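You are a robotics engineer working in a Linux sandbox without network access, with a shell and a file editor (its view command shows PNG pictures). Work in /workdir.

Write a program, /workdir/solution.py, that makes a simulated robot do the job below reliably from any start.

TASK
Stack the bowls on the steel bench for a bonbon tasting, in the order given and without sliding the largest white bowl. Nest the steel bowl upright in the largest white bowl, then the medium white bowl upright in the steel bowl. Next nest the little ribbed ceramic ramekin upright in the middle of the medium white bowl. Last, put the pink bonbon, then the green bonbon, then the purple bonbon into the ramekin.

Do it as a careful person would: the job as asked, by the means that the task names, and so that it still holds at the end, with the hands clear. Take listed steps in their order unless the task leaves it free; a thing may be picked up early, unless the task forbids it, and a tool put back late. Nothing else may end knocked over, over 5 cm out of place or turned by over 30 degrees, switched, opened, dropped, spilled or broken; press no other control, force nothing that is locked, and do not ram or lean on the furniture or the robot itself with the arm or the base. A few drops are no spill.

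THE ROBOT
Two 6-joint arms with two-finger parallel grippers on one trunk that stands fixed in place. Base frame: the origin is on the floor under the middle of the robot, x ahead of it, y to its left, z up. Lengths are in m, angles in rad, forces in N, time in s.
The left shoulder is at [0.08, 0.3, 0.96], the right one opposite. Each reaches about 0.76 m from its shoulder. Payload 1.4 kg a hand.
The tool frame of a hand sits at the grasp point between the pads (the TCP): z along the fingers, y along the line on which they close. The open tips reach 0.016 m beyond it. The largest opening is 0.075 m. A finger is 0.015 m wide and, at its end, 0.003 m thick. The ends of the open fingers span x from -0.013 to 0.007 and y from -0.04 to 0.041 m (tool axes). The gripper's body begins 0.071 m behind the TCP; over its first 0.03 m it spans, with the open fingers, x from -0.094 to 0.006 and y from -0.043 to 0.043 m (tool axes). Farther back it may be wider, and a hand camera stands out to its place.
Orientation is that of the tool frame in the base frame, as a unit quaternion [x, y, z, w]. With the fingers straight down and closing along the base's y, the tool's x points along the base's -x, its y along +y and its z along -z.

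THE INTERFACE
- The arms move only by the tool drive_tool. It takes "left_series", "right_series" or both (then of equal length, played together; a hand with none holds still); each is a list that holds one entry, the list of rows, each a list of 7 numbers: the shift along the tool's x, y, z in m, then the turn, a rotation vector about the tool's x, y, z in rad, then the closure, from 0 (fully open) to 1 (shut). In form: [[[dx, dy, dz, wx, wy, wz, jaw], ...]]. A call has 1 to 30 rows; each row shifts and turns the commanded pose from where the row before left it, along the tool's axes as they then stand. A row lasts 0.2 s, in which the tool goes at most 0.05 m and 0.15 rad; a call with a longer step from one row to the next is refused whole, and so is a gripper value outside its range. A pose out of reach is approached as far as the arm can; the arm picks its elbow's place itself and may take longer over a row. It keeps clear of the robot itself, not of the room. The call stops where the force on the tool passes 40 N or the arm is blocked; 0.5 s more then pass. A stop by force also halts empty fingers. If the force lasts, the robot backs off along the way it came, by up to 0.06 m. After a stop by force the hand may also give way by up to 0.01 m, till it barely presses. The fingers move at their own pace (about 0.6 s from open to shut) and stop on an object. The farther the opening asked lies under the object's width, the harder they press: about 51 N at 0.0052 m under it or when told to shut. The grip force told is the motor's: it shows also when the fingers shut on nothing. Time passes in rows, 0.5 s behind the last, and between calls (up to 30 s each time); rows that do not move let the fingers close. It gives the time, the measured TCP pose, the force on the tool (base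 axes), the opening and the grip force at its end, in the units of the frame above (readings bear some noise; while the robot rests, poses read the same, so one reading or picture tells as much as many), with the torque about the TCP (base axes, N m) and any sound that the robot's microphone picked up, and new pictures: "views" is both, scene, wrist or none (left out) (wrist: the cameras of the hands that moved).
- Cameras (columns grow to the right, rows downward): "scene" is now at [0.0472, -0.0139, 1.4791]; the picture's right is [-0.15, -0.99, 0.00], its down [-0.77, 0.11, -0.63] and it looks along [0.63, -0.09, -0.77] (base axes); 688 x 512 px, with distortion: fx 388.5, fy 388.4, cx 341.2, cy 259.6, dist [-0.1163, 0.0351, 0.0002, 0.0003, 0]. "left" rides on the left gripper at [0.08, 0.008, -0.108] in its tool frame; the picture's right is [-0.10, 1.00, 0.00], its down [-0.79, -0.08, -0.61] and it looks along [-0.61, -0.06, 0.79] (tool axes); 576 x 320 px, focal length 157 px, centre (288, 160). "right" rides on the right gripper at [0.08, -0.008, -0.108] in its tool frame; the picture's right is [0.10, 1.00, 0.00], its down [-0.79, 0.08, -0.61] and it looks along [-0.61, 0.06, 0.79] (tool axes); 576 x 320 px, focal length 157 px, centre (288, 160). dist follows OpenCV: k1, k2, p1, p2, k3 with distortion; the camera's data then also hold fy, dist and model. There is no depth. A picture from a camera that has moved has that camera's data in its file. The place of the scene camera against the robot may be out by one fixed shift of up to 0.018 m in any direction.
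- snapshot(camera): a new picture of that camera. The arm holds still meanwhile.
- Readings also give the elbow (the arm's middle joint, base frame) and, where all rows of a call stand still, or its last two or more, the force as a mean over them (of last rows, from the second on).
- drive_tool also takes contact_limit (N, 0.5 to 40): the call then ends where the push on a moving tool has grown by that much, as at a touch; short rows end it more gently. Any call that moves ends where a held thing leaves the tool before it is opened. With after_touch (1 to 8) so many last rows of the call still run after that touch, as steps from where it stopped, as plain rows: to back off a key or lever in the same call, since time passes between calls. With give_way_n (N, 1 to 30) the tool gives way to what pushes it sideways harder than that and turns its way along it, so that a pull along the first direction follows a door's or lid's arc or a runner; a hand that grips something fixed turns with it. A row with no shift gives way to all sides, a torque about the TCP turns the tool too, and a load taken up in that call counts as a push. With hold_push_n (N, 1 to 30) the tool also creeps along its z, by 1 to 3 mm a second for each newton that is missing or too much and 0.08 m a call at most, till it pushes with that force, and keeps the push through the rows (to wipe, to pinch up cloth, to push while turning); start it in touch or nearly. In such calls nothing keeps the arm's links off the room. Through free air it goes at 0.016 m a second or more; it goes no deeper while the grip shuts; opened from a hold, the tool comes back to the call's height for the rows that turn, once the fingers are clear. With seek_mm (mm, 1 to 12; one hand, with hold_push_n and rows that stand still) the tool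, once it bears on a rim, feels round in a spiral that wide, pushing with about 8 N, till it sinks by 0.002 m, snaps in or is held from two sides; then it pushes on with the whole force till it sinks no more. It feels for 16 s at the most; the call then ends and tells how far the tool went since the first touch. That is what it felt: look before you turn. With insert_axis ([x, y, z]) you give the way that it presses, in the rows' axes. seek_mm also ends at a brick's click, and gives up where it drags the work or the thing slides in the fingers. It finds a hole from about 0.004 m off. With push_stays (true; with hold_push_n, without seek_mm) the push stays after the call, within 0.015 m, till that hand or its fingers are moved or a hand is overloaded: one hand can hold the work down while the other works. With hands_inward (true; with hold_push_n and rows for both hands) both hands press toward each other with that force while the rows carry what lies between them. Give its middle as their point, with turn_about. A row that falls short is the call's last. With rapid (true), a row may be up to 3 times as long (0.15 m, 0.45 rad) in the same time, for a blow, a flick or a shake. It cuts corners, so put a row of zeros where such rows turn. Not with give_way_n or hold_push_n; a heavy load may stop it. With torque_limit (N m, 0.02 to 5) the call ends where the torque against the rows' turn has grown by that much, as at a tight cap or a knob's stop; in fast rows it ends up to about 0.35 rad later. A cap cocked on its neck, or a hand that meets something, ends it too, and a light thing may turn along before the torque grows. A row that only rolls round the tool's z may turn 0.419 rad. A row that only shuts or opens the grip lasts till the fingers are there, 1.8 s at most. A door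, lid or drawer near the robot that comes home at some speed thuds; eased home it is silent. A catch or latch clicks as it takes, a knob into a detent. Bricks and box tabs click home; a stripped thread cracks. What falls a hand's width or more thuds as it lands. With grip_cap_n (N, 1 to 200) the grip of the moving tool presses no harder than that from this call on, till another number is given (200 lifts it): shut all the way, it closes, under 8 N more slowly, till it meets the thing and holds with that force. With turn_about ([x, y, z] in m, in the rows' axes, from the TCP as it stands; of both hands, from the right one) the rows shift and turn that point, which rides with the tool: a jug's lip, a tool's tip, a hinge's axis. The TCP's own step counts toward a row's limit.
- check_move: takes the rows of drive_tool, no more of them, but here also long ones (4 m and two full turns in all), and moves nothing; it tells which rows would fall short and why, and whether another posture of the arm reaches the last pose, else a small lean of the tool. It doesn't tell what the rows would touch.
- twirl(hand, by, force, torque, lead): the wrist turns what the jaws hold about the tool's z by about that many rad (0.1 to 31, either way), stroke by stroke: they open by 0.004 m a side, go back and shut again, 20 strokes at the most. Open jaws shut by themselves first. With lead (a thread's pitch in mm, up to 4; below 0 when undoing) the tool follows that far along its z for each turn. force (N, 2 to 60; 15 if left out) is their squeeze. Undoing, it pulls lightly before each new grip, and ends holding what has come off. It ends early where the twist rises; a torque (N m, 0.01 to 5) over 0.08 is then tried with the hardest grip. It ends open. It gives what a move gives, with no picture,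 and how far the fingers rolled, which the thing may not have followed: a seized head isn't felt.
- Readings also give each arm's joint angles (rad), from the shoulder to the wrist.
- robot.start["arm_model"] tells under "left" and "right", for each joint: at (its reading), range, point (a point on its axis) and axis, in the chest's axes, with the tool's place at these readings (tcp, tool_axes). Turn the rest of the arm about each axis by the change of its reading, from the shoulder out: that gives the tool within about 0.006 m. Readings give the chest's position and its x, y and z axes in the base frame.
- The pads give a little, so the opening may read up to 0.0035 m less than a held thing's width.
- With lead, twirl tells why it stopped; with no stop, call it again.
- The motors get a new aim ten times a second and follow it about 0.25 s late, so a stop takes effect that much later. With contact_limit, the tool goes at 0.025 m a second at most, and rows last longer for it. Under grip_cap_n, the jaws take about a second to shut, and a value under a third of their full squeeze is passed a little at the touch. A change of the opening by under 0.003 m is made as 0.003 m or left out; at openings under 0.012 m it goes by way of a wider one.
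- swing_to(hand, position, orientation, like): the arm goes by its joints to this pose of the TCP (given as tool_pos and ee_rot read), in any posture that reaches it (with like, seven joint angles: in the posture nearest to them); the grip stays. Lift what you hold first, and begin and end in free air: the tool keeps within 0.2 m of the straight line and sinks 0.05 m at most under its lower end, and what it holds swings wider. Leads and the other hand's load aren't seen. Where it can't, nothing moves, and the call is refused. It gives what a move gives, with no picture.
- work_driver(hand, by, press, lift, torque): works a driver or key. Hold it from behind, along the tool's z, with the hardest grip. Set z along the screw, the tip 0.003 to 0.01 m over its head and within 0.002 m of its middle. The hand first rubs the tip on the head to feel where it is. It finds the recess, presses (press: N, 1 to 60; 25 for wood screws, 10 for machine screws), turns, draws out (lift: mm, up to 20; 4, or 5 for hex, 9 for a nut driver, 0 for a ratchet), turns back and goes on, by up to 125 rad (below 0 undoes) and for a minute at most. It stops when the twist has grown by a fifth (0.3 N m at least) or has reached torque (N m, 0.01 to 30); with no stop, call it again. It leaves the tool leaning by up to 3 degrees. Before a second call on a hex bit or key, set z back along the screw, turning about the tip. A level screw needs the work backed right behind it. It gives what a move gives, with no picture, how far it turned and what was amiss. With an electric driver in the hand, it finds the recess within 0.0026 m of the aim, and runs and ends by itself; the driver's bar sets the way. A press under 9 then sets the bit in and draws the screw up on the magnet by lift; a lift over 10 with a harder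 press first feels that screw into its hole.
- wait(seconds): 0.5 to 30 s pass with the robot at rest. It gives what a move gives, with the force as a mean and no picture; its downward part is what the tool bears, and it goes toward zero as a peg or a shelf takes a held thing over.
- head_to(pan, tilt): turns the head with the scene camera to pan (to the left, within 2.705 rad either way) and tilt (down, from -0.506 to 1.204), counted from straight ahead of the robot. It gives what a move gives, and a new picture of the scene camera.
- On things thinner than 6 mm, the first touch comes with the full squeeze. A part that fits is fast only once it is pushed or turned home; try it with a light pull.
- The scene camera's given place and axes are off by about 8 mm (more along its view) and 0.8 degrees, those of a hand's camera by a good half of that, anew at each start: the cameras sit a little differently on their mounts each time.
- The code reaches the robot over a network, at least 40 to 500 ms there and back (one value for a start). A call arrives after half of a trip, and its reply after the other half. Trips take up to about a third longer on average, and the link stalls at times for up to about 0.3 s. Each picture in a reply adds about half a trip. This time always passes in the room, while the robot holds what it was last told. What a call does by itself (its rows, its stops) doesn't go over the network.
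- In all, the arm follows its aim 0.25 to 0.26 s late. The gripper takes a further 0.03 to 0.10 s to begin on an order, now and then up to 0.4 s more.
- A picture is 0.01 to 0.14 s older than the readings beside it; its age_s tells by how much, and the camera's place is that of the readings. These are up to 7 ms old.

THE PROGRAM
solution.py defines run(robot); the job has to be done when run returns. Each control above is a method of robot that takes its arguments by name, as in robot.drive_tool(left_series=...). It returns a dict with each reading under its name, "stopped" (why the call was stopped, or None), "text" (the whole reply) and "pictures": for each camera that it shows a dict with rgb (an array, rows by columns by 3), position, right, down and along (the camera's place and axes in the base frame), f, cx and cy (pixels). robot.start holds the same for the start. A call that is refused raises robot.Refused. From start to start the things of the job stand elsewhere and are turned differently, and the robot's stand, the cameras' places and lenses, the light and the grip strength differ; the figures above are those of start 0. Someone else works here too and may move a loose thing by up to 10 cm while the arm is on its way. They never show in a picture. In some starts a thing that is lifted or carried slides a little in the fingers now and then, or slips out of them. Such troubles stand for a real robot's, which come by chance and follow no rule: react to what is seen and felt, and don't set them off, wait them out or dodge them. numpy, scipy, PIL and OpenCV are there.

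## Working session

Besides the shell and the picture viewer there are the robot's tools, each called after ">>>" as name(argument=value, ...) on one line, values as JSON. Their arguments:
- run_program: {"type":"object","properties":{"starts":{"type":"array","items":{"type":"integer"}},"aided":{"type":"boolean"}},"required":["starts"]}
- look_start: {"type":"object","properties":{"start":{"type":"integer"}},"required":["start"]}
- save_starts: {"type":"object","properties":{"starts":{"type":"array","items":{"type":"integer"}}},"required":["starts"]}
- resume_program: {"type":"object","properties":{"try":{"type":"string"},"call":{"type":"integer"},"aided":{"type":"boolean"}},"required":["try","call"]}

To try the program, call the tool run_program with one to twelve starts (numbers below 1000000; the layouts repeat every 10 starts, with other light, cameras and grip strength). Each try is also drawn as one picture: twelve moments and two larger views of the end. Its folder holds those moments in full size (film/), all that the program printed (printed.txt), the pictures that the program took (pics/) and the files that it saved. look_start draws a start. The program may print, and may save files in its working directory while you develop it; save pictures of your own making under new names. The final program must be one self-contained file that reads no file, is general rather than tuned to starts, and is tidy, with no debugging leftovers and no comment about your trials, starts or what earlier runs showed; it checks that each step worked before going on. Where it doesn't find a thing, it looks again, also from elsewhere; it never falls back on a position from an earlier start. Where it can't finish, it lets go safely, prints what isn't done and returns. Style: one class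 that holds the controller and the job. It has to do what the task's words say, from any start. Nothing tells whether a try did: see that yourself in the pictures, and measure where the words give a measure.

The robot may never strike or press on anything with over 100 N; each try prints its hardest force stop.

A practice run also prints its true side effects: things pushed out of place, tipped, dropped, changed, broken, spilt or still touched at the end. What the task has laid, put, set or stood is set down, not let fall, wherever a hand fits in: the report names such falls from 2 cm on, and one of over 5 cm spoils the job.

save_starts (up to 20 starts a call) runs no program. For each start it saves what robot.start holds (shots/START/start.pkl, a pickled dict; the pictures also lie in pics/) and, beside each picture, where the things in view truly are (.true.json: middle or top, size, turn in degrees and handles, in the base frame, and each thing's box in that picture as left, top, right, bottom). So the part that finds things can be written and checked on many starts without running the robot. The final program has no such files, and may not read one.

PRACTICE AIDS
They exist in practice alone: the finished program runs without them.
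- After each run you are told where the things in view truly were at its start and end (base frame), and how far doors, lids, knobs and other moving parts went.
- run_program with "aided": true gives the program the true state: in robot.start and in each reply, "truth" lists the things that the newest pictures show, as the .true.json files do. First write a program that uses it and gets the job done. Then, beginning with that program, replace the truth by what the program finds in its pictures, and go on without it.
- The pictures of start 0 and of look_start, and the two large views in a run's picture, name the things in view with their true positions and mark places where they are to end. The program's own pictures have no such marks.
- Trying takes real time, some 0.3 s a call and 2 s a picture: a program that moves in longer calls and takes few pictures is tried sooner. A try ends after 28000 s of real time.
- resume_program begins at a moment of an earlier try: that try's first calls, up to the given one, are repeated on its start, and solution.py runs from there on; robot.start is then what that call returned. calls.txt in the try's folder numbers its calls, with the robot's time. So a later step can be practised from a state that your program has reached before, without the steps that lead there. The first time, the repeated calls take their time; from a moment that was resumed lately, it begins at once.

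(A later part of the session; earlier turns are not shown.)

>>> run_program(starts=[0,1,2,3,4,5,6,7,8,9], aided=true)

```text
start 0: the program ran to its end; ended at 669 s after 376 calls; force stops 0; side effects: none; picture: runs/010_start0/film.png
truly, at the start (base frame, m): mixing bowl middle [0.594, -0.348, 0.938], turned 139.0 degrees; mixing bowl middle [0.581, -0.038, 0.943], turned -171.0 degrees; weighing bowl middle [0.64, 0.16, 0.935], turned 0.0 degrees; ramekin middle [0.61, 0.351, 0.923], turned 132.0 degrees; heart bonbon middle [0.544, -0.197, 0.907], turned -180.0 degrees; pointed bonbon middle [0.531, 0.236, 0.912], turned -146.0 degrees; domed bonbon middle [0.517, 0.135, 0.909], turned -129.0 degrees; round bonbon middle [0.6, 0.48, 0.91], turned 0.0 degrees; domed bonbon middle [0.829, 0.385, 0.913], turned -100.0 degrees; open gift box middle [0.84, 0.23, 0.916], turned -90.0 degrees
truly, at the end (base frame, m): mixing bowl middle [0.587, -0.044, 0.945], turned 168.0 degrees; mixing bowl middle [0.586, -0.045, 0.943], turned -170.0 degrees; weighing bowl middle [0.588, -0.043, 0.949], turned -28.0 degrees; ramekin middle [0.588, -0.042, 0.944], turned 95.0 degrees; heart bonbon middle [0.602, -0.042, 0.936], turned 127.0 degrees; pointed bonbon middle [0.588, -0.02, 0.948], turned -113.0 degrees; domed bonbon middle [0.579, -0.057, 0.945], turned -171.0 degrees; round bonbon middle [0.6, 0.48, 0.91], turned 0.0 degrees
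949.4] miss [-0.9 -0.3 -6.4] 0.6deg lean 0 calls 2 bias [  1 -11  18  -8   3  -2]
[350   620s]   fit67 lar 100/90 ste 91/- med 90/- pur -/100 | pur err [-0.1  1.3  0.9] tilt 1/1 rel [-70.0 178.0  -6.0] lar [586.0 -45.0]
[350   620s] LAY right purple bonbon ramekin
[350   620s]   release cost 14.6 at [-15.0  -6.0  18.0] tilt 14
[351   625s]     move r to [ 564.9  -46.4 1018.7] miss [  0.1  -0.7 -14.0] 1.2deg lean 0 calls 1 bias [  2 -13  -4   5   5   1]
[353   625s]   fit68 lar 97/75 ste 89/77 med 84/73 ram 91/79 pin 100/100 gre 100/100 pur -/100 | pur err [2.9 0.2 0.7] tilt 10/9 rel [-17.0  -4.0  59.0] lar [586.0 -45.0]
[353   625s]   release cost 14.6 at [-15.0  -6.0  18.6] tilt 14
[355   631s]     move r to [ 565.4  -45.1 1004.9] miss [-1.1 -0.8  2.0] 0.2deg lean 5 calls 2 bias [ 0 -5 -3 -1  3 -2]
[357   634s]     move r to [ 565.5  -45.1 1003.3] miss [1.2 0.7 0.4] 0.4deg lean 4 calls 2 bias [-1 -4 -1  3  2 -3]
[359   634s]   fit69 lar 97/78 ste 91/67 med 78/78 ram 80/62 pin 0x/100 gre 100/100 pur -/100 | pur err [ 3.0 -0.1  0.4] tilt 10/9 rel [-13.0  -3.0  55.0] lar [586.0 -45.0]
[359   634s]   release cost 15.4 at [-12.0  -9.0  17.8] tilt 14
[361   640s]     move r to [ 568.2  -48.3 1002.5] miss [-0.8  0.3 -4.5] 0.4deg lean 4 calls 2 bias [-1 -3  3 -1  0 -3]
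[364   644s]     move r to [568.5 -48.2 976.7] miss [-0.1 -0.3 -1.5] 0.2deg lean 1 calls 3 bias [-1 -3  3 -2  1 -3]
[366   644s]   fit70 lar 95/84 ste 90/79 med 87/76 ram 93/53 pur -/100 | pur err [ 2.3 -0.1  0.5] tilt 13/13 rel [-12.0  -6.0  25.0] lar [586.0 -45.0]
[368   650s]     move r to [568.6 -47.8 964.2] miss [ 0.4  0.3 -0.8] 0.2deg lean 0 calls 2 bias [-2 -7  5 -2  1 -2]
[370   652s]     jaws r 34.0 -> 33.8 F 0.1 moved [0.9 0.7 0.1]
[370   652s]     let go, moved [1.2 1.0 2.0]
[371   656s]     move r to [ 556.5  -53.0 1054.1] miss [ 0.7  0.0 -1.7] 0.3deg lean 8 calls 1 bias [ 1 -4  5 -3  1  0]
[373   656s]   fit71 lar 98/81 ste 90/80 med 86/84 ram 92/85 pin 0x/0x gre 100/100 pur 100/- | pur err [ 1.3  5.3 -5.5] tilt 0/40 rel [ -7.0 -12.0   2.0] lar [586.0 -45.0]
[373   656s] GO ON
[374   661s]     move r to [ 551.5  -56.5 1092.4] miss [-0.1 -0.5  0.5] 0.2deg lean 4 calls 1 bias [ 1 -4  5 -3  2 -1]
[375   668s]     move r to [ 250.0 -550.0 1100.0] miss [-0.4 -0.5 -4.1] 0.3deg lean 0 calls 1 bias [ 2 -4 -3  2  2 -1]
[376   668s]   fit72 lar 96 ste 86 med 87 ram 93 pin 0x gre 100 pur 100 | pur err [ 2.9  4.8 -5.4] tilt 0/40 rel [ -7.0 -12.0   2.0] lar [586.0 -45.0]
real 2295 cpu 65 robot 668

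start 1: the program ran to its end; ended at 921 s after 537 calls; force stops 0; side effects: none; picture: runs/010_start1/film.png
truly, at the start (base frame, m): mixing bowl middle [0.711, -0.399, 0.938], turned -163.0 degrees; mixing bowl middle [0.69, -0.06, 0.943], turned 0.0 degrees; weighing bowl middle [0.746, 0.182, 0.935], turned 87.0 degrees; ramekin middle [0.657, 0.369, 0.923], turned -126.0 degrees; heart bonbon middle [0.59, -0.182, 0.907], turned 0.0 degrees; pointed bonbon middle [0.566, 0.141, 0.912], turned -48.0 degrees; domed bonbon middle [0.627, 0.132, 0.909], turned 29.0 degrees; round bonbon middle [0.65, 0.48, 0.91], turned 0.0 degrees
truly, at the end (base frame, m): mixing bowl middle [0.685, -0.063, 0.945], turned -151.0 degrees; mixing bowl middle [0.687, -0.06, 0.943], turned 0.0 degrees; weighing bowl middle [0.687, -0.059, 0.949], turned 72.0 degrees; ramekin middle [0.688, -0.059, 0.944], turned -116.0 degrees; heart bonbon middle [0.703, -0.046, 0.936], turned -83.0 degrees; domed bonbon middle [0.587, 0.163, 0.909], turned 34.0 degrees; round bonbon middle [0.65, 0.48, 0.91], turned 0.0 degrees
truly, parts that move: bench scale tare button slides from 0 (shut) to 2 (open) mm: -0 at the start, -0 to -0 on the way, -0 at the end
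d pose is now the measured one
[510   862s] GO ON
[512   864s]     jaws l 10.0 -> 9.9 F 0.2 moved [ 0.0 -0.2 -0.0]
[512   864s]     let go, moved [ 0.1 -0.4 -0.7]
[513   866s]     move l to [578.9 178.3 971.8] miss [ 0.3  0.1 -3.8] 0.5deg lean 0 calls 1 bias [ 0 -3 -1  1  0 -2]
[515   878s]     move l to [ 250.0  550.0 1100.0] miss [-0.3  0.5 -1.6] 0.2deg lean 0 calls 2 bias [ 1 -2 -6  6  1  0]
[516   878s]   fit105 lar 89 ste 85 med 89 ram 77 pin 100
[516   878s]   fit106 lar 89 ste 85 med 89 ram 77 pin 100 pur 100 | pur err [-5.1 -3.1  0.0] tilt 0/0 rel [-99.0 220.0 -34.0] lar [687.0 -60.0]
[516   878s] TAKE left purple bonbon pitch 48
[517   880s]     jaws l 50.0 -> 49.9 F 0.1 moved [-0.0  0.1  0.4]
[519   890s]     move l to [571.2 189.5 981.9] miss [-1.2 -1.2 -0.3] 0.2deg lean 0 calls 2 bias [ 0 -1 -7  5 -1 -1]
[521   890s]   fit107 lar 85/82 ste 83/- med 87/- ram 81/- pin 100/- pur 100/100 | pur err [-4.8 -2.5 -0.0] tilt 0/0 rel [-99.0 220.0 -34.0] lar [687.0 -60.0]
[523   894s]     move l to [576.8 182.6 942.9] miss [-1.5  0.2  1.9] 0.2deg lean 0 calls 2 bias [ 1  3 -6 -1  3  0]
[525   894s]   fit108 lar 85/64 ste 83/- med 84/- ram 74/- pin 100/- pur 100/100 | pur err [-5.2 -3.1 -0.1] tilt 0/0 rel [-99.0 220.0 -34.0] lar [687.0 -60.0]
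[526   898s]     move l to [580.3 176.4 913.7] miss [0.8 0.2 0.7] 0.5deg lean 0 calls 1 bias [ 1  2 -3 -4  3  5]
[528   898s]   fit109 lar 85/75 ste 85/- med 87/- ram 81/- pin 100/- pur 0x/100 | pur err [-5.3 -3.1 -0.1] tilt 0/0 rel [-99.0 220.0 -34.0] lar [687.0 -60.0]
[529   902s]     jaws l 0.0 -> 23.9 F 3.0 moved [ 2.4 -1.3  0.9]
   !! 530 drive_tool stopped in row 3 (left hand): the held thing left the tool; the commanded pose is now the measured one {}
The left arm stopped: stopped in row 3 (left hand): the held thing left the tool; the commanded pose is now the measured one
[531   905s] GO ON
[533   907s]     jaws l 10.0 -> 9.9 F 0.1 moved [-0.0  0.1  0.0]
[533   907s]     let go, moved [-0.1  0.2 -0.4]
[534   909s]     move l to [580.3 182.8 974.5] miss [ 0.3  0.3 -1.5] 0.6deg lean 0 calls 1 bias [-1 -3  5 -4 -4 -2]
[536   920s]     move l to [ 250.0  550.0 1100.0] miss [ 0.8  1.5 -2.5] 0.2deg lean 0 calls 2 bias [ 0 -4  0  1 -2  0]
[537   920s]   fit110 lar 85 ste 83 med 87 ram 74 pin 100
[537   920s]   fit111 lar 85 ste 83 med 87 ram 74 pin 100 pur 100 | pur err [-5.0 -3.0  0.0] tilt 0/0 rel [-100.0  223.0  -34.0] lar [687.0 -60.0]
Not done: the purple bonbon is not in the ramekin.
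real 2792 cpu 71 robot 920

start 2: the program ran to its end; ended at 708 s after 400 calls; force stops 0; side effects: none; picture: runs/010_start2/film.png
truly, at the start (base frame, m): mixing bowl middle [0.687, -0.357, 0.938], turned 92.0 degrees; mixing bowl middle [0.64, -0.06, 0.943], turned 0.0 degrees; weighing bowl middle [0.685, 0.137, 0.935], turned -83.0 degrees; ramekin middle [0.565, 0.283, 0.923], turned 87.0 degrees; heart bonbon middle [0.515, -0.287, 0.907], turned -93.0 degrees; pointed bonbon middle [0.516, 0.179, 0.912], turned 179.0 degrees; domed bonbon middle [0.527, 0.072, 0.909], turned 162.0 degrees; round bonbon middle [0.6, 0.48, 0.91], turned 0.0 degrees; domed bonbon middle [0.829, 0.385, 0.913], turned -100.0 degrees; open gift box middle [0.84, 0.23, 0.916], turned -90.0 degrees
truly, at the end (base frame, m): mixing bowl middle [0.641, -0.056, 0.945], turned 130.0 degrees; mixing bowl middle [0.638, -0.061, 0.943], turned -1.0 degrees; weighing bowl middle [0.639, -0.054, 0.949], turned -117.0 degrees; ramekin middle [0.639, -0.054, 0.944], turned 71.0 degrees; heart bonbon middle [0.645, -0.04, 0.936], turned -91.0 degrees; pointed bonbon middle [0.659, -0.072, 0.947], turned 169.0 degrees; domed bonbon middle [0.628, -0.059, 0.938], turned 143.0 degrees; round bonbon middle [0.6, 0.48, 0.91], turned 0.0 degrees
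alls 2 bias [ 1 -2 -3  0  0  3]
[364   638s]     move r to [ 616.1  -71.2 1002.5] miss [0.9 0.3 0.3] 0.1deg lean 3 calls 1 bias [ 2 -8  9 -6  1  3]
[366   638s]   fit74 lar 93/70 ste 75/58 med 88/71 ram 73/50 pin 100/- gre 100/- pur -/100 | pur err [-3.1 -2.5  1.0] tilt 3/3 rel [-6.0  2.0 53.0] lar [638.0 -61.0]
[366   638s]   release cost 11.6 at [-9.0 -6.0 17.4] tilt 0
[368   642s]     move r to [ 616.3  -71.0 1002.5] miss [-0.5 -0.2 -1.8] 0.4deg lean 3 calls 2 bias [  1 -10   5  -5   0   4]
[369   644s]     move r to [616.5 -70.9 976.7] miss [ 0.0 -0.4  0.6] 0.2deg lean 1 calls 1 bias [ 1 -7  0 -2  0  4]
[371   644s]   fit75 lar 92/89 ste 80/55 med 89/79 ram 67/- pin 100/- | pur err [-2.7 -2.0  0.8] tilt 0/1 rel [-7.0  1.0 27.0] lar [638.0 -61.0]
[374   649s]     move r to [617.0 -71.0 964.2] miss [-0.8  0.9 -1.8] 0.2deg lean 0 calls 3 bias [ 0 -5  4 -5  1  4]
[376   652s]     jaws r 34.0 -> 34.2 F 0.1 moved [ 0.0  0.7 -0.0]
[376   652s]     let go, moved [ 0.3 -0.7  0.4]
[377   655s]     move r to [ 600.3  -81.0 1050.8] miss [-0.4 -0.5 -7.0] 1.0deg lean 6 calls 1 bias [ 0 -5 -1 -3  0  0]
[379   655s]   fit76 lar 96/72 ste 76/73 med 82/87 ram 73/74 pin 100/100 gre 100/100 | pur err [ 0.7 -1.6  1.7] tilt 0/0 rel [-10.0   2.0  -5.0] lar [638.0 -61.0]
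Not seen where expected: purple bonbon.
[379   655s] GO ON
[380   659s]     move r to [ 592.6  -84.5 1083.4] miss [0.8 0.8 0.6] 0.2deg lean 3 calls 1 bias [ 0 -9  7 -6  1  1]
[381   665s]     move r to [ 250.0 -550.0 1100.0] miss [ 0.1 -1.6 -2.4] 0.5deg lean 0 calls 1 bias [-1 -7 -1  2 -3  0]
[382   665s]   fit77 lar 98 ste 80 med 83 ram 77 pin 100 gre 100
[385   669s]   fit78 lar 92 ste 82 med 83 ram 71 pin 100 gre 100
[388   673s]   fit79 lar 99 ste 87 med 87 ram 69 pin 100 gre 100
[392   684s]     move l to [ 520.0  300.0 1100.0] miss [-1.2  0.7  5.7] 0.7deg lean 0 calls 2 bias [ 0 -1  5 -1 -1  0]
[394   684s]   fit80 lar 96/78 ste 85/52 med 80/61 ram 74/50 pin 100/- gre 100/-
[395   692s]     move l to [ 250.0  550.0 1100.0] miss [ 0.1 -0.6  1.6] 0.4deg lean 0 calls 1 bias [ 2  0  7 -3  2  0]
[397   700s]     move r to [ 520.0 -300.0 1100.0] miss [1.5 0.8 1.7] 0.3deg lean 0 calls 2 bias [ -2 -13  12  -3  -6  -4]
[399   700s]   fit81 lar 92/94 ste 87/68 med 84/69 ram 74/75 pin 100/- gre 100/-
[400   708s]     move r to [ 250.0 -550.0 1100.0] miss [0.8 1.8 2.2] 0.4deg lean 0 calls 1 bias [ -5 -11  14  -5  -6  -4]
The purple bonbon was let go in the ramekin and shows nowhere else.
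real 2391 cpu 64 robot 708

start 3: the program ran to its end; ended at 605 s after 363 calls; force stops 0; side effects: none; picture: runs/010_start3/film.png
truly, at the start (base frame, m): mixing bowl middle [0.675, -0.392, 0.938], turned 83.0 degrees; mixing bowl middle [0.584, -0.062, 0.943], turned 102.0 degrees; weighing bowl middle [0.64, 0.16, 0.935], turned 0.0 degrees; ramekin middle [0.587, 0.397, 0.923], turned -20.0 degrees; heart bonbon middle [0.601, -0.262, 0.907], turned 163.0 degrees; pointed bonbon middle [0.599, 0.286, 0.912], turned 10.0 degrees; domed bonbon middle [0.518, 0.139, 0.909], turned 81.0 degrees; round bonbon middle [0.6, 0.48, 0.91], turned 0.0 degrees; domed bonbon middle [0.829, 0.385, 0.913], turned -100.0 degrees
truly, at the end (base frame, m): mixing bowl middle [0.582, -0.062, 0.945], turned 120.0 degrees; mixing bowl middle [0.584, -0.062, 0.943], turned 102.0 degrees; weighing bowl middle [0.583, -0.058, 0.949], turned -30.0 degrees; ramekin middle [0.583, -0.057, 0.944], turned -57.0 degrees; heart bonbon middle [0.59, -0.035, 0.936], turned -168.0 degrees; pointed bonbon middle [0.598, -0.068, 0.941], turned 11.0 degrees; round bonbon middle [0.6, 0.48, 0.91], turned 0.0 degrees
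 1  5 -6  0 -1 -1]
[323   526s]   fit67 lar 88/80 med 100/- pur -/100 | pur err [ 1.2 -0.8  0.3] tilt 0/0 rel [-83.0 168.0 -34.0] lar [584.0 -62.0]
   !! 324 drive_tool None {'heard': 'thud, thud'}
[324   531s]     jaws r 0.0 -> 0.0 F 25.1 moved [1.8 2.4 1.7]
The right hand does not hold the purple bonbon.
[324   531s] GO ON
[326   533s]     jaws r 10.0 -> 9.9 F 0.1 moved [-0.2  0.2 -0.3]
[326   533s]     let go, moved [ 0.1 -0.4  1.0]
[327   535s]     move r to [495.1  86.0 956.0] miss [-1.4 -0.4 -3.6] 0.4deg lean 0 calls 1 bias [-1  0 -6  3 -2 -2]
[329   547s]     move r to [ 250.0 -550.0 1100.0] miss [ 0.2 -0.5 -1.0] 0.5deg lean 0 calls 2 bias [-1 -4 -3  0 -1 -1]
[330   547s]   fit68 lar 94 ste 81 med 92 ram 81 pin 100 gre 100 pur 0x GONE
[333   550s]   fit69 lar 91 ste 81 med 89 ram 81 pin 100 gre 100
[336   553s]   fit70 lar 94 ste 77 med 83 ram 86 pin 100 gre 100
[339   561s]     move l to [ 520.0  300.0 1100.0] miss [-1.6 -0.6  0.2] 0.2deg lean 0 calls 1 bias [  1   0 -10   3   0   1]
[341   561s]   fit71 lar 94/79 ste 71/67 med 83/79 ram 76/23x pin 100/- gre 100/-
[342   566s]     move l to [ 250.0  550.0 1100.0] miss [-0.4  0.9  3.8] 0.8deg lean 0 calls 1 bias [ 2  3 -7  4  0  2]
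[343   572s]     move r to [ 520.0 -300.0 1100.0] miss [-1.6  0.4  4.8] 0.8deg lean 0 calls 1 bias [-1  5 -8  4 -2 -3]
[345   572s]   fit72 lar 92/88 ste 72/73 med 85/79 ram 76/70 pin 100/100 gre 100/-
[346   577s]     move r to [ 250.0 -550.0 1100.0] miss [-0.7  0.3  2.0] 0.4deg lean 0 calls 1 bias [ 0  3 -2 -1  0  1]
Not found: purple bonbon.
[346   577s] GO ON
[347   577s]   fit73 lar 94 ste 75 med 86 ram 76 pin 100 gre 100
[350   580s]   fit74 lar 96 ste 84 med 88 ram 78 pin 100 gre 100
[353   583s]   fit75 lar 91 ste 75 med 88 ram 86 pin 100 gre 100
[356   591s]     move l to [ 520.0  300.0 1100.0] miss [-1.4  0.0 -1.0] 0.2deg lean 0 calls 1 bias [  1   7 -15   7  -2   3]
[358   591s]   fit76 lar 94/76 ste 73/79 med 84/68 ram 76/15x pin 100/- gre 100/-
[359   596s]     move l to [ 250.0  550.0 1100.0] miss [-0.3  2.6 -2.0] 0.4deg lean 0 calls 1 bias [  6   4 -16  10   3   8]
[360   600s]     move r to [ 520.0 -300.0 1100.0] miss [ 1.2 -0.9  1.5] 0.7deg lean 0 calls 1 bias [ 1  5 -4  4  0 -2]
[362   600s]   fit77 lar 94/93 ste 76/66 med 84/78 ram 76/64 pin 100/100 gre 100/-
[363   605s]     move r to [ 250.0 -550.0 1100.0] miss [ 2.7 -0.1 -5.0] 1.0deg lean 0 calls 1 bias [-4  0 -8  7 -2  0]
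Not done: the purple bonbon is not in the ramekin.
real 2117 cpu 66 robot 605

start 4: the program ran to its end; ended at 638 s after 505 calls; force stops 0; side effects: none; picture: runs/010_start4/film.png
truly, at the start (base frame, m): mixing bowl middle [0.625, -0.5, 0.938], turned 163.0 degrees; mixing bowl middle [0.64, -0.16, 0.943], turned 0.0 degrees; weighing bowl middle [0.668, 0.123, 0.935], turned 118.0 degrees; ramekin middle [0.7, 0.347, 0.923], turned -85.0 degrees; heart bonbon middle [0.521, -0.322, 0.907], turned 30.0 degrees; pointed bonbon middle [0.526, 0.072, 0.912], turned 126.0 degrees; domed bonbon middle [0.616, -0.02, 0.909], turned 172.0 degrees; domed bonbon middle [0.829, 0.285, 0.913], turned -100.0 degrees; domed bonbon middle [0.828, 0.347, 0.913], turned -105.0 degrees; domed bonbon middle [0.826, 0.411, 0.913], turned -92.0 degrees
truly, at the end (base frame, m): mixing bowl middle [0.634, -0.159, 0.945], turned -175.0 degrees; mixing bowl middle [0.638, -0.16, 0.943], turned -1.0 degrees; weighing bowl middle [0.632, -0.156, 0.949], turned 145.0 degrees; ramekin middle [0.632, -0.155, 0.944], turned -143.0 degrees; heart bonbon middle [0.645, -0.141, 0.936], turned 18.0 degrees; pointed bonbon middle [0.635, -0.166, 0.939], turned -68.0 degrees; domed bonbon middle [0.606, -0.042, 0.91], turned 109.0 degrees; round bonbon middle [0.6, 0.38, 0.91], turned 0.0 degrees
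truly, parts that move: bench scale tare button slides from 0 (shut) to 2 (open) mm: -0 at the start, -0 to -0 on the way, -0 at the end
o, moved [-1.0  0.6 -0.0]
[495   618s]     move r to [ 598.6  -19.0 1044.1] miss [-0.1 -0.8 -3.5] 0.4deg lean 2 calls 1 bias [  1   3 -10   5   4   0]
[497   626s]     move r to [ 250.0 -550.0 1100.0] miss [ 0.6 -1.4 -0.9] 0.4deg lean 0 calls 2 bias [ 1 -2 -7  4  2  0]
[498   626s]   fit98 lar 94 ste 65 med 77 ram 90 pin 100 gre 100
[498   626s]   fit99 lar 94 ste 65 med 78 ram 87 pin 100 gre 100 pur 100 | pur err [ 5.2  2.1 -0.5] tilt 0/112 rel [-32.0 118.0 -33.0] lar [ 638.0 -160.0]
No grip reaches the purple bonbon.
[498   626s] GO ON
[499   626s]   fit100 lar 93 ste 67 med 77 ram 87 pin 100 gre 100
[499   626s]   fit101 lar 93 ste 65 med 78 ram 87 pin 100 gre 100 pur 100 | pur err [ 5.2  2.1 -0.5] tilt 0/112 rel [-32.0 118.0 -33.0] lar [ 638.0 -160.0]
No grip reaches the purple bonbon.
[499   626s] GO ON
[500   626s]   fit102 lar 93 ste 63 med 82 ram 90 pin 100 gre 100
[500   626s]   fit103 lar 93 ste 62 med 82 ram 90 pin 100 gre 100 pur 100 | pur err [ 5.2  2.1 -0.5] tilt 0/112 rel [-32.0 118.0 -33.0] lar [ 638.0 -160.0]
No grip reaches the purple bonbon.
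[500   626s] GO ON
[501   626s]   fit104 lar 94 ste 60 med 82 ram 90 pin 100 gre 100
[501   626s]   fit105 lar 94 ste 65 med 82 ram 90 pin 100 gre 100 pur 100 | pur err [ 5.2  2.1 -0.5] tilt 0/112 rel [-32.0 118.0 -33.0] lar [ 638.0 -160.0]
No grip reaches the purple bonbon.
[501   626s] GO ON
[502   626s]   fit106 lar 93 ste 68 med 82 ram 85 pin 100 gre 100
[502   626s]   fit107 lar 93 ste 69 med 82 ram 85 pin 100 gre 100 pur 100 | pur err [ 5.4  2.1 -0.5] tilt 0/112 rel [-32.0 118.0 -33.0] lar [ 638.0 -160.0]
No grip reaches the purple bonbon.
[502   626s] GO ON
[503   626s]   fit108 lar 94 ste 71 med 80 ram 87 pin 100 gre 100
[503   626s]   fit109 lar 94 ste 69 med 80 ram 87 pin 100 gre 100 pur 100 | pur err [ 5.2  2.1 -0.5] tilt 0/112 rel [-32.0 118.0 -33.0] lar [ 638.0 -160.0]
No grip reaches the purple bonbon.
[503   626s] GO ON
[504   626s]   fit110 lar 93 ste 69 med 80 ram 85 pin 100 gre 100
[504   626s]   fit111 lar 93 ste 69 med 80 ram 85 pin 100 gre 100 pur 100 | pur err [ 5.3  2.1 -0.5] tilt 0/112 rel [-32.0 118.0 -33.0] lar [ 638.0 -160.0]
No grip reaches the purple bonbon.
[504   626s] GO ON
[505   626s]   fit112 lar 93 ste 66 med 80 ram 87 pin 100 gre 100
[505   626s]   fit113 lar 93 ste 66 med 82 ram 87 pin 100 gre 100 pur 100 | pur err [ 5.3  2.1 -0.5] tilt 0/112 rel [-32.0 118.0 -33.0] lar [ 638.0 -160.0]
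Not done: the purple bonbon is not in the ramekin.
real 2171 cpu 91 robot 626

start 5: the program ran to its end; ended at 451 s after 282 calls; force stops 0; side effects: weigh bowl tipped; weigh bowl on the floor; bowl was pushed out of place; picture: runs/010_start5/film.png
truly, at the start (base frame, m): mixing bowl middle [0.582, -0.401, 0.938], turned -88.0 degrees; mixing bowl middle [0.64, -0.11, 0.943], turned 0.0 degrees; weighing bowl middle [0.67, 0.11, 0.935], turned -167.0 degrees; ramekin middle [0.678, 0.277, 0.923], turned 56.0 degrees; heart bonbon middle [0.531, -0.272, 0.907], turned 165.0 degrees; pointed bonbon middle [0.545, 0.321, 0.912], turned 10.0 degrees; domed bonbon middle [0.533, 0.119, 0.909], turned -101.0 degrees; round bonbon middle [0.6, 0.43, 0.91], turned 0.0 degrees; domed bonbon middle [0.829, 0.335, 0.913], turned -100.0 degrees; domed bonbon middle [0.828, 0.397, 0.913], turned -105.0 degrees
truly, at the end (base frame, m): mixing bowl middle [0.62, -0.192, 0.945], turned 74.0 degrees; mixing bowl middle [0.626, -0.187, 0.943], turned -10.0 degrees; weighing bowl middle [0.426, 0.666, 0.035], turned 99.0 degrees; ramekin middle [0.625, -0.189, 0.937], turned -54.0 degrees; heart bonbon middle [0.531, -0.272, 0.907], turned 165.0 degrees; pointed bonbon middle [0.545, 0.321, 0.912], turned 10.0 degrees; domed bonbon middle [0.507, 0.14, 0.909], turned -110.0 degrees; round bonbon middle [0.6, 0.43, 0.91], turned 0.0 degrees
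truly, parts that move: bench scale tare button slides from 0 (shut) to 2 (open) mm: -0 at the start, -0 to -0 on the way, -0 at the end
s [-0.5  0.3  1.5] 0.5deg lean 0 calls 3 bias [  -1  -37  -20 -108  -45   60]
[263   417s]   fit66 med 55/89 ram 36x/- pin -/0x GONE gre 100/- pur 100/-
Not seen where expected: pink bonbon.
[263   417s] GO ON
[264   417s]   fit67 med 57 ram 38x gre 100 pur 100
[264   417s]   fit68 lar 88 ste 77 med 65 ram 37x gre 100 pur 100 | med err [ 171.6 -818.9  918.6] tilt 2/180 rel [-197.0  809.0 -910.0] lar [ 623.0 -143.0]
[264   417s]   release cost 0.9 at [0.0 0.0 4.8] tilt 0
[264   417s] LAY right medium white bowl steel bowl
[264   417s]   release cost 0.9 at [0.0 0.0 4.8] tilt 0
[265   422s]     move r to [ 599.4 -231.3 1049.6] miss [ -3.3  -0.6 -10.5] 1.8deg lean 0 calls 1 bias [   1  -41  -26 -115  -42   61]
[267   422s]   fit69 lar 2x/11x GONE ste 13x/24x med 40x/86 ram 66/- pin 100/100 gre 100/- pur 100/-
Not seen where expected: large white bowl, steel bowl.
[267   422s] GO ON
[268   422s]   fit70 med 58 ram 59 pin 100 gre 100 pur 100
[268   422s]   fit71 lar 73 med 54 ram 43x pin 100 gre 100 pur 100 | med err [ 140.9 -799.8  999.9] tilt 17/180 rel [-217.0  813.0 -957.0] lar [ 643.0 -147.0]
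[271   430s]   fit72 lar 71 med 59 ram 51 pin 100 gre 100 pur 100 | med err [ 143.9 -792.4  997.4] tilt 17/180 rel [-217.0  813.0 -957.0] lar [ 643.0 -147.0]
[274   434s]   fit73 lar 74 med 64 ram 49 pin 100 gre 100 pur 100 | med err [ 144.0 -792.9  996.5] tilt 17/180 rel [-216.0  813.0 -957.0] lar [ 642.0 -147.0]
[276   437s] LAY right medium white bowl [ 610.0 -390.0  900.0]
[276   437s]   release cost 0.1 at [0.0 0.0 0.0] tilt 0
   !! 277 drive_tool stopped in row 4 (right hand): the held thing left the tool; the commanded pose is now the measured one {}
The right arm stopped: stopped in row 4 (right hand): the held thing left the tool; the commanded pose is now the measured one
[280   442s]     jaws r 10.0 -> 10.0 F 0.0 moved [-0.1 -0.6  0.5]
[280   442s]     let go, moved [ 0.5  0.5 -0.4]
[281   445s]     move r to [ 593.0 -257.4 1226.3] miss [ 0.2  0.9 -0.9] 0.2deg lean 0 calls 1 bias [-1  1 -4  3 -2 -2]
[282   451s]     move r to [ 250.0 -550.0 1100.0] miss [-1.8  0.1  1.4] 0.2deg lean 0 calls 1 bias [ 2  1 -1 -1  1 -1]
Not done: the steel bowl is not in the large white bowl.
Not done: the medium white bowl is not in the steel bowl.
Not done: the ramekin is not in the medium white bowl.
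Not done: the pink bonbon is not in the ramekin.
Not done: the green bonbon is not in the ramekin.
Not done: the purple bonbon is not in the ramekin.
real 2181 cpu 84 robot 451

start 6: the program ran to its end; ended at 607 s after 407 calls; force stops 0; side effects: none; picture: runs/010_start6/film.png
truly, at the start (base frame, m): mixing bowl middle [0.677, -0.273, 0.938], turned -109.0 degrees; mixing bowl middle [0.64, -0.01, 0.943], turned 0.0 degrees; weighing bowl middle [0.67, 0.207, 0.935], turned 66.0 degrees; ramekin middle [0.61, 0.399, 0.923], turned 179.0 degrees; heart bonbon middle [0.633, -0.135, 0.907], turned 0.0 degrees; pointed bonbon middle [0.513, 0.17, 0.912], turned 179.0 degrees; domed bonbon middle [0.525, 0.124, 0.909], turned -177.0 degrees; round bonbon middle [0.6, 0.53, 0.91], turned 0.0 degrees; open gift box middle [0.84, 0.28, 0.916], turned -90.0 degrees
truly, at the end (base frame, m): mixing bowl middle [0.64, -0.014, 0.945], turned -84.0 degrees; mixing bowl middle [0.637, -0.011, 0.943], turned -1.0 degrees; weighing bowl middle [0.636, -0.01, 0.949], turned 34.0 degrees; ramekin middle [0.636, -0.009, 0.944], turned 157.0 degrees; heart bonbon middle [0.649, 0.003, 0.936], turned -20.0 degrees; pointed bonbon middle [0.654, -0.021, 0.941], turned -175.0 degrees; domed bonbon middle [0.62, -0.018, 0.938], turned 162.0 degrees; round bonbon middle [0.6, 0.53, 0.91], turned 0.0 degrees
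as [  3   5 -21   7   3   3]
[371   545s]     move r to [611.2  -5.6 999.9] miss [-0.0  0.1  4.2] 0.3deg lean 1 calls 3 bias [  4   5 -17   6   2   2]
[373   545s]   fit73 lar 97/75 ste 64/85 med 82/75 ram 56/90 pin 100/- gre 0x/- pur -/100 | pur err [3.8 1.4 0.5] tilt 1/0 rel [-17.0  -5.0  50.0] lar [637.0 -11.0]
[373   545s]   release cost 6.2 at [-12.0  -3.0  14.5] tilt 0
[375   550s]     move r to [614.1  -5.5 999.4] miss [-1.3  0.7 -3.9] 0.4deg lean 1 calls 2 bias [  0   7 -25  11  -2  -5]
[378   553s]     move r to [614.2  -5.4 973.5] miss [1.4 1.1 0.0] 0.2deg lean 0 calls 3 bias [  1 -10   7  -4   3  -2]
[380   553s]   fit74 lar 95/88 ste 59/- med 77/- ram 75/- | pur err [3.7 1.3 0.4] tilt 0/1 rel [-16.0   0.0  22.0] lar [637.0 -11.0]
[383   558s]     move r to [615.0  -5.0 961.0] miss [ 0.5 -0.6 -0.5] 0.1deg lean 0 calls 3 bias [  0 -11   8  -9  -1  -2]
[385   560s]     jaws r 34.0 -> 34.0 F 0.1 moved [1.4 0.1 0.9]
[385   560s]     let go, moved [-0.6 -0.3  0.6]
[386   563s]     move r to [ 597.2  -17.4 1048.6] miss [ 0.2  1.6 -6.7] 0.6deg lean 3 calls 1 bias [-1 -4 -3  2  0 -2]
[388   563s]   fit75 lar 99/68 ste 62/92 med 88/85 ram 86/74 pin 100/100 gre 100/100 pur 0x/- | pur err [ 3.3  5.0 -1.2] tilt 0/0 rel [-17.0  -7.0  -5.0] lar [637.0 -11.0]
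Not seen where expected: purple bonbon.
[388   563s] GO ON
[389   566s]     move r to [ 590.7  -20.6 1081.7] miss [-2.5 -0.9  4.3] 0.2deg lean 3 calls 1 bias [-1 -1  1 -5  0  0]
[390   573s]     move r to [ 250.0 -550.0 1100.0] miss [-0.1 -2.3 -2.4] 0.2deg lean 0 calls 1 bias [ 1 -2 -4  1  0  2]
[391   573s]   fit76 lar 98 ste 64 med 84 ram 92 pin 100 gre 100
[394   576s]   fit77 lar 95 ste 71 med 85 ram 89 pin 100 gre 100
[397   579s]   fit78 lar 93 ste 58 med 82 ram 83 pin 100 gre 100
[400   589s]     move l to [ 520.0  300.0 1100.0] miss [ 1.5 -0.1  3.3] 0.8deg lean 0 calls 1 bias [-1 -5  5  3 -2 -5]
[402   589s]   fit79 lar 95/79 ste 72/58 med 82/77 ram 86/62 pin 100/- gre 0x/-
[403   597s]     move l to [ 250.0  550.0 1100.0] miss [ 0.1 -2.6  2.9] 0.6deg lean 0 calls 1 bias [-2 -2  8 -1  2 -4]
[404   602s]     move r to [ 520.0 -300.0 1100.0] miss [-0.6 -2.7  0.1] 0.5deg lean 0 calls 1 bias [ 3 -3 -1 -2 -2  2]
[406   602s]   fit80 lar 95/86 ste 66/69 med 82/68 ram 89/80 pin 100/- gre 100/-
[407   607s]     move r to [ 250.0 -550.0 1100.0] miss [ 2.2 -0.2  1.2] 0.5deg lean 0 calls 1 bias [ 1 -3  1  0  0  2]
The purple bonbon was let go in the ramekin and shows nowhere else.
real 2145 cpu 66 robot 607

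start 7: the program ran to its end; ended at 582 s after 391 calls; force stops 0; side effects: bonbon blackcurrant on the floor; picture: runs/010_start7/film.png
truly, at the start (base frame, m): mixing bowl middle [0.707, -0.208, 0.938], turned -89.0 degrees; mixing bowl middle [0.69, -0.01, 0.943], turned 0.0 degrees; weighing bowl middle [0.722, 0.205, 0.935], turned -177.0 degrees; ramekin middle [0.74, 0.437, 0.923], turned -65.0 degrees; heart bonbon middle [0.575, -0.195, 0.907], turned 100.0 degrees; domed bonbon middle [0.565, 0.123, 0.909], turned -16.0 degrees; round bonbon middle [0.65, 0.53, 0.91], turned 0.0 degrees
truly, at the end (base frame, m): mixing bowl middle [0.687, -0.015, 0.945], turned -78.0 degrees; mixing bowl middle [0.689, -0.01, 0.943], turned -1.0 degrees; weighing bowl middle [0.686, -0.01, 0.949], turned 164.0 degrees; ramekin middle [0.686, -0.009, 0.944], turned -117.0 degrees; heart bonbon middle [0.708, 0.004, 0.936], turned 79.0 degrees; pointed bonbon middle [0.685, -0.031, 0.939], turned -13.0 degrees; round bonbon middle [0.65, 0.53, 0.91], turned 0.0 degrees
re 0x
[344   478s]     move l to [ 520.0  300.0 1100.0] miss [-2.2 -0.7  5.4] 1.0deg lean 0 calls 1 bias [ -1   7 -17  10  -4  -4]
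[346   478s]   fit66 lar 98/83 ste 86/84 med 79/72 ram 75/58 pin 100/- gre 0x/-
[347   483s]     move l to [ 250.0  550.0 1100.0] miss [1.1 0.1 2.1] 0.7deg lean 0 calls 1 bias [  1   7 -14  10   2  -2]
[349   491s]     move r to [ 520.0 -300.0 1100.0] miss [ 0.2 -0.6 -0.5] 0.4deg lean 0 calls 2 bias [  2   3 -16  10  -1  -2]
[351   491s]   fit67 lar 94/84 ste 81/42x med 87/35x ram 72/57 pin 100/- gre 0x/-
[353   501s]     move r to [ 250.0 -550.0 1100.0] miss [-0.9  0.6  3.6] 0.3deg lean 0 calls 2 bias [ 3  3 -8  4  1  0]
Not found: purple bonbon.
[353   501s] GO ON
[354   501s]   fit68 lar 95 ste 77 med 85 ram 75 pin 100 gre 0x
[357   504s]   fit69 lar 95 ste 87 med 85 ram 69 pin 100 gre 0x
[360   507s]   fit70 lar 93 ste 81 med 87 ram 84 pin 100 gre 0x
[363   517s]     move l to [ 520.0  300.0 1100.0] miss [-1.0  0.1  3.6] 0.5deg lean 0 calls 1 bias [-1  5 -3  2 -3 -2]
[365   517s]   fit71 lar 92/83 ste 78/90 med 77/62 ram 75/42x pin 100/- gre 0x/-
[366   524s]     move l to [ 250.0  550.0 1100.0] miss [ 1.1 -0.3  0.0] 0.7deg lean 0 calls 1 bias [-1  5 -3  3  2  2]
[368   532s]     move r to [ 520.0 -300.0 1100.0] miss [-0.1  1.4  3.2] 0.3deg lean 0 calls 2 bias [ 1  2  1 -2 -2 -1]
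[370   532s]   fit72 lar 92/85 ste 84/29x med 83/40x ram 75/50 pin 100/- gre 0x/-
[372   541s]     move r to [ 250.0 -550.0 1100.0] miss [-0.1 -1.4 -0.8] 0.3deg lean 0 calls 2 bias [ 3 -1  2 -2  1  2]
Not found: purple bonbon.
[372   541s] GO ON
[373   541s]   fit73 lar 94 ste 80 med 83 ram 78 pin 100 gre 0x
[376   544s]   fit74 lar 95 ste 79 med 88 ram 72 pin 100 gre 0x
[379   548s]   fit75 lar 92 ste 84 med 75 ram 77 pin 100 gre 0x
[382   558s]     move l to [ 520.0  300.0 1100.0] miss [-1.5 -1.1 -2.6] 0.8deg lean 0 calls 1 bias [ -3   7 -10   5  -3  -3]
[384   558s]   fit76 lar 95/84 ste 82/81 med 85/62 ram 72/67 pin 100/- gre 0x/-
[385   565s]     move l to [ 250.0  550.0 1100.0] miss [ 0.9  1.0 -2.9] 0.6deg lean 0 calls 1 bias [ -1   6 -15   9   1   1]
[387   573s]     move r to [ 520.0 -300.0 1100.0] miss [-0.1  1.3 -2.2] 0.3deg lean 0 calls 2 bias [ 2  1 -6  3 -1 -2]
[389   573s]   fit77 lar 94/81 ste 84/36x med 85/44x ram 69/47 pin 100/- gre 0x/-
[391   582s]     move r to [ 250.0 -550.0 1100.0] miss [ 0.9 -0.1 -1.4] 0.2deg lean 0 calls 2 bias [ 0  0 -7  4 -1 -2]
Not done: the purple bonbon is not in the ramekin.
real 1978 cpu 55 robot 582

start 8: the program ran to its end; ended at 608 s after 329 calls; force stops 0; side effects: bonbon pistachio on the floor; bonbon rose broken; picture: runs/010_start8/film.png
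truly, at the start (base frame, m): mixing bowl middle [0.722, -0.327, 0.938], turned -11.0 degrees; mixing bowl middle [0.647, -0.088, 0.943], turned 173.0 degrees; weighing bowl middle [0.713, 0.152, 0.935], turned -87.0 degrees; ramekin middle [0.682, 0.343, 0.923], turned 148.0 degrees; heart bonbon middle [0.562, -0.251, 0.907], turned -98.0 degrees; pointed bonbon middle [0.568, 0.348, 0.912], turned -4.0 degrees; domed bonbon middle [0.598, 0.166, 0.909], turned -124.0 degrees; round bonbon middle [0.65, 0.48, 0.91], turned 0.0 degrees
truly, at the end (base frame, m): mixing bowl middle [0.646, -0.088, 0.945], turned -28.0 degrees; mixing bowl middle [0.646, -0.088, 0.943], turned 173.0 degrees; weighing bowl middle [0.648, -0.088, 0.949], turned -110.0 degrees; ramekin middle [0.648, -0.087, 0.944], turned 120.0 degrees; heart bonbon middle [0.662, -0.07, 0.936], turned -165.0 degrees; pointed bonbon middle [0.532, 0.947, 0.01], turned -127.0 degrees; domed bonbon middle [0.598, 0.166, 0.909], turned -124.0 degrees; round bonbon middle [0.65, 0.48, 0.91], turned 0.0 degrees
TAKE right green bonbon pitch 44
[286   506s]     jaws r 50.0 -> 50.0 F 0.1 moved [ 0.0 -0.0 -0.2]
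[287   512s]     move r to [ 438.9 -646.7  982.6] miss [ 1.1  0.1 -3.7] 0.5deg lean 0 calls 1 bias [  6   6 -18  15  10  -3]
[289   512s]   fit64 lar 94/81 ste 86/- med 90/100 ram 81/- pin 100/- gre 0x/0x GONE pur 100/-
Not seen where expected: green bonbon.
[289   512s] GO ON
[290   516s]     move r to [ 429.2 -653.5 1022.0] miss [ 0.6  1.4 -1.2] 0.5deg lean 0 calls 1 bias [  4   7 -23  18   6  -7]
[291   522s]     move r to [ 250.0 -550.0 1100.0] miss [ 0.2 -0.1  3.7] 0.8deg lean 0 calls 1 bias [  4   8 -16  15   7  -2]
[292   522s]   fit65 lar 94 ste 92 med 90 ram 84 pin 100 pur 100
[295   526s]   fit66 lar 95 ste 86 med 85 ram 83 pin 100 pur 100
[298   531s]   fit67 lar 96 ste 83 med 85 ram 81 pin 100 pur 100
[301   540s]     move l to [ 520.0  300.0 1100.0] miss [ 0.8  1.0 -1.5] 0.4deg lean 0 calls 1 bias [-2 -4  1  0 -4 -3]
[303   540s]   fit68 lar 93/84 ste 92/62 med 88/80 ram 76/- pin 100/- pur 100/100
[304   546s]     move l to [ 250.0  550.0 1100.0] miss [-0.7 -0.3 -0.8] 0.4deg lean 0 calls 1 bias [-1 -2 -3  1 -1  1]
[306   554s]     move r to [ 520.0 -300.0 1100.0] miss [-0.2 -1.4 -2.1] 0.3deg lean 0 calls 2 bias [  5  10 -23  18   7  -2]
[308   554s]   fit69 lar 92/96 ste 92/54 med 83/50 ram 78/30x pin 100/0x pur 100/100
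[310   565s]     move r to [ 250.0 -550.0 1100.0] miss [ 0.9  0.4 -1.4] 0.7deg lean 0 calls 2 bias [  2   5 -20  14   4  -2]
Not found: green bonbon.
[310   565s] GO ON
[311   565s]   fit70 lar 92 ste 90 med 88 ram 84 pin 100 pur 100
[314   569s]   fit71 lar 90 ste 89 med 88 ram 80 pin 100 pur 100
[317   574s]   fit72 lar 95 ste 84 med 85 ram 89 pin 100 pur 100
[320   583s]     move l to [ 520.0  300.0 1100.0] miss [-0.3  0.1 -0.4] 0.3deg lean 0 calls 1 bias [-1 -3 -2  0 -3 -1]
[322   583s]   fit73 lar 95/79 ste 92/62 med 83/77 ram 81/- pin 100/- pur 100/100
[323   589s]     move l to [ 250.0  550.0 1100.0] miss [ 0.8 -0.4  0.2] 0.1deg lean 0 calls 1 bias [-2 -3 -1 -1 -3 -2]
[325   597s]     move r to [ 520.0 -300.0 1100.0] miss [-0.1 -1.2  1.7] 0.5deg lean 0 calls 2 bias [  4   2 -12   9   3  -5]
[327   597s]   fit74 lar 93/89 ste 86/47 med 80/67 ram 78/23x pin 100/100 pur 100/100
[329   608s]     move r to [ 250.0 -550.0 1100.0] miss [-1.0  0.3  1.7] 0.3deg lean 0 calls 2 bias [  6   5 -12   9   5  -3]
Not done: the green bonbon is not in the ramekin.
Not done: the purple bonbon is not in the ramekin.
real 2013 cpu 52 robot 608

start 9: the program ran to its end; ended at 738 s after 479 calls; force stops 0; side effects: bonbon blackcurrant on the floor; picture: runs/010_start9/film.png
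truly, at the start (base frame, m): mixing bowl middle [0.648, -0.429, 0.938], turned -72.0 degrees; mixing bowl middle [0.64, -0.11, 0.943], turned 0.0 degrees; weighing bowl middle [0.64, 0.11, 0.935], turned 0.0 degrees; ramekin middle [0.567, 0.324, 0.923], turned 75.0 degrees; heart bonbon middle [0.524, -0.238, 0.907], turned 177.0 degrees; pointed bonbon middle [0.634, 0.218, 0.912], turned -79.0 degrees; domed bonbon middle [0.517, 0.081, 0.909], turned -146.0 degrees; round bonbon middle [0.6, 0.43, 0.91], turned 0.0 degrees; domed bonbon middle [0.829, 0.335, 0.913], turned -100.0 degrees; domed bonbon middle [0.828, 0.397, 0.913], turned -105.0 degrees
truly, at the end (base frame, m): mixing bowl middle [0.635, -0.114, 0.945], turned -43.0 degrees; mixing bowl middle [0.638, -0.11, 0.943], turned -1.0 degrees; weighing bowl middle [0.631, -0.118, 0.949], turned -9.0 degrees; ramekin middle [0.631, -0.119, 0.944], turned 21.0 degrees; heart bonbon middle [0.655, -0.127, 0.936], turned 111.0 degrees; pointed bonbon middle [0.639, -0.1, 0.947], turned -110.0 degrees; domed bonbon middle [0.6, 0.037, 0.01], turned -115.0 degrees; round bonbon middle [0.6, 0.43, 0.91], turned 0.0 degrees
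truly, parts that move: bench scale tare button slides from 0 (shut) to 2 (open) mm: -0 at the start, -0 to -0 on the way, -0 at the end
00
[449   681s]   fit101 lar 96 ste 82 med 65 ram 67 pin 100
[449   681s]   fit102 lar 96 ste 82 med 65 ram 61 pin 100 gre 0x | gre err [  1.0 -14.0  -5.0] tilt 0/41 rel [ 1.0 10.0  4.0] lar [ 638.0 -110.0]
[452   685s]   fit103 lar 97 ste 85 med 66 ram 72 pin 100 gre 100 | gre err [ 4.3 -9.9 -4.8] tilt 0/41 rel [ 1.0 10.0  4.0] lar [ 638.0 -110.0]
[455   693s]     move l to [ 520.0  300.0 1100.0] miss [-0.9 -1.8  1.7] 0.2deg lean 0 calls 1 bias [-4  1 -1  0 -2  0]
[457   693s]   fit104 lar 95/81 ste 73/38x med 70/67 ram 72/- pin 100/- gre 0x/- | gre err [  4.2 -10.0  -4.8] tilt 0/41 rel [ 1.0 10.0  4.0] lar [ 638.0 -110.0]
[458   698s]     move l to [ 250.0  550.0 1100.0] miss [ 0.7  2.1 -0.7] 0.6deg lean 0 calls 1 bias [ 0 -5  4 -1  4  5]
[459   703s]     move r to [ 520.0 -300.0 1100.0] miss [-0.3 -0.1  1.6] 0.3deg lean 0 calls 1 bias [ 0  3  3  1  0 -2]
[461   703s]   fit105 lar 98/91 ste 78/68 med 79/92 ram 75/76 pin 100/- gre 100/100 | gre err [ 4.4 -7.2 -4.4] tilt 0/41 rel [ 1.0 10.0  4.0] lar [ 638.0 -110.0]
[462   708s]     move r to [ 250.0 -550.0 1100.0] miss [ 0.5  0.4 -3.5] 1.0deg lean 0 calls 1 bias [-1 -3  4 -3 -1 -4]
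Not found: purple bonbon.
[462   708s] GO ON
[463   708s]   fit106 lar 97 ste 72 med 74 ram 75 pin 100 gre 0x | gre err [ 4.4 -7.2 -4.4] tilt 0/41 rel [ 1.0 10.0  4.0] lar [ 638.0 -110.0]
[466   711s]   fit107 lar 96 ste 77 med 58 ram 65 pin 100 gre 0x | gre err [ 4.4 -7.3 -4.4] tilt 0/41 rel [ 1.0 10.0  4.0] lar [ 638.0 -110.0]
[469   715s]   fit108 lar 97 ste 77 med 68 ram 69 pin 100 gre 0x | gre err [ 4.6 -6.9 -4.4] tilt 0/41 rel [ 1.0 10.0  4.0] lar [ 638.0 -110.0]
[472   722s]     move l to [ 520.0  300.0 1100.0] miss [-1.8 -1.2  2.2] 0.3deg lean 0 calls 1 bias [-2 -2  5 -4  1  2]
[474   722s]   fit109 lar 95/77 ste 73/25x med 70/70 ram 75/27x pin 100/- gre 100/- | gre err [ 5.6 -6.9 -4.3] tilt 0/41 rel [ 1.0 10.0  4.0] lar [ 638.0 -110.0]
[475   728s]     move l to [ 250.0  550.0 1100.0] miss [0.5 0.7 1.2] 0.5deg lean 0 calls 1 bias [-2 -3  8 -4  2  6]
[476   732s]     move r to [ 520.0 -300.0 1100.0] miss [-0.0 -0.4 -0.9] 0.3deg lean 0 calls 1 bias [-2 -1 -1  1 -3 -4]
[478   732s]   fit110 lar 94/90 ste 80/72 med 72/92 ram 78/72 pin 100/- gre 100/100 | gre err [ 4.6 -6.2 -4.0] tilt 0/41 rel [ 1.0 10.0  4.0] lar [ 638.0 -110.0]
[479   737s]     move r to [ 250.0 -550.0 1100.0] miss [ 0.9  0.5 -0.4] 0.4deg lean 0 calls 1 bias [-2 -1 -2  1 -1 -2]
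Not done: the purple bonbon is not in the ramekin.
real 2412 cpu 81 robot 737
```

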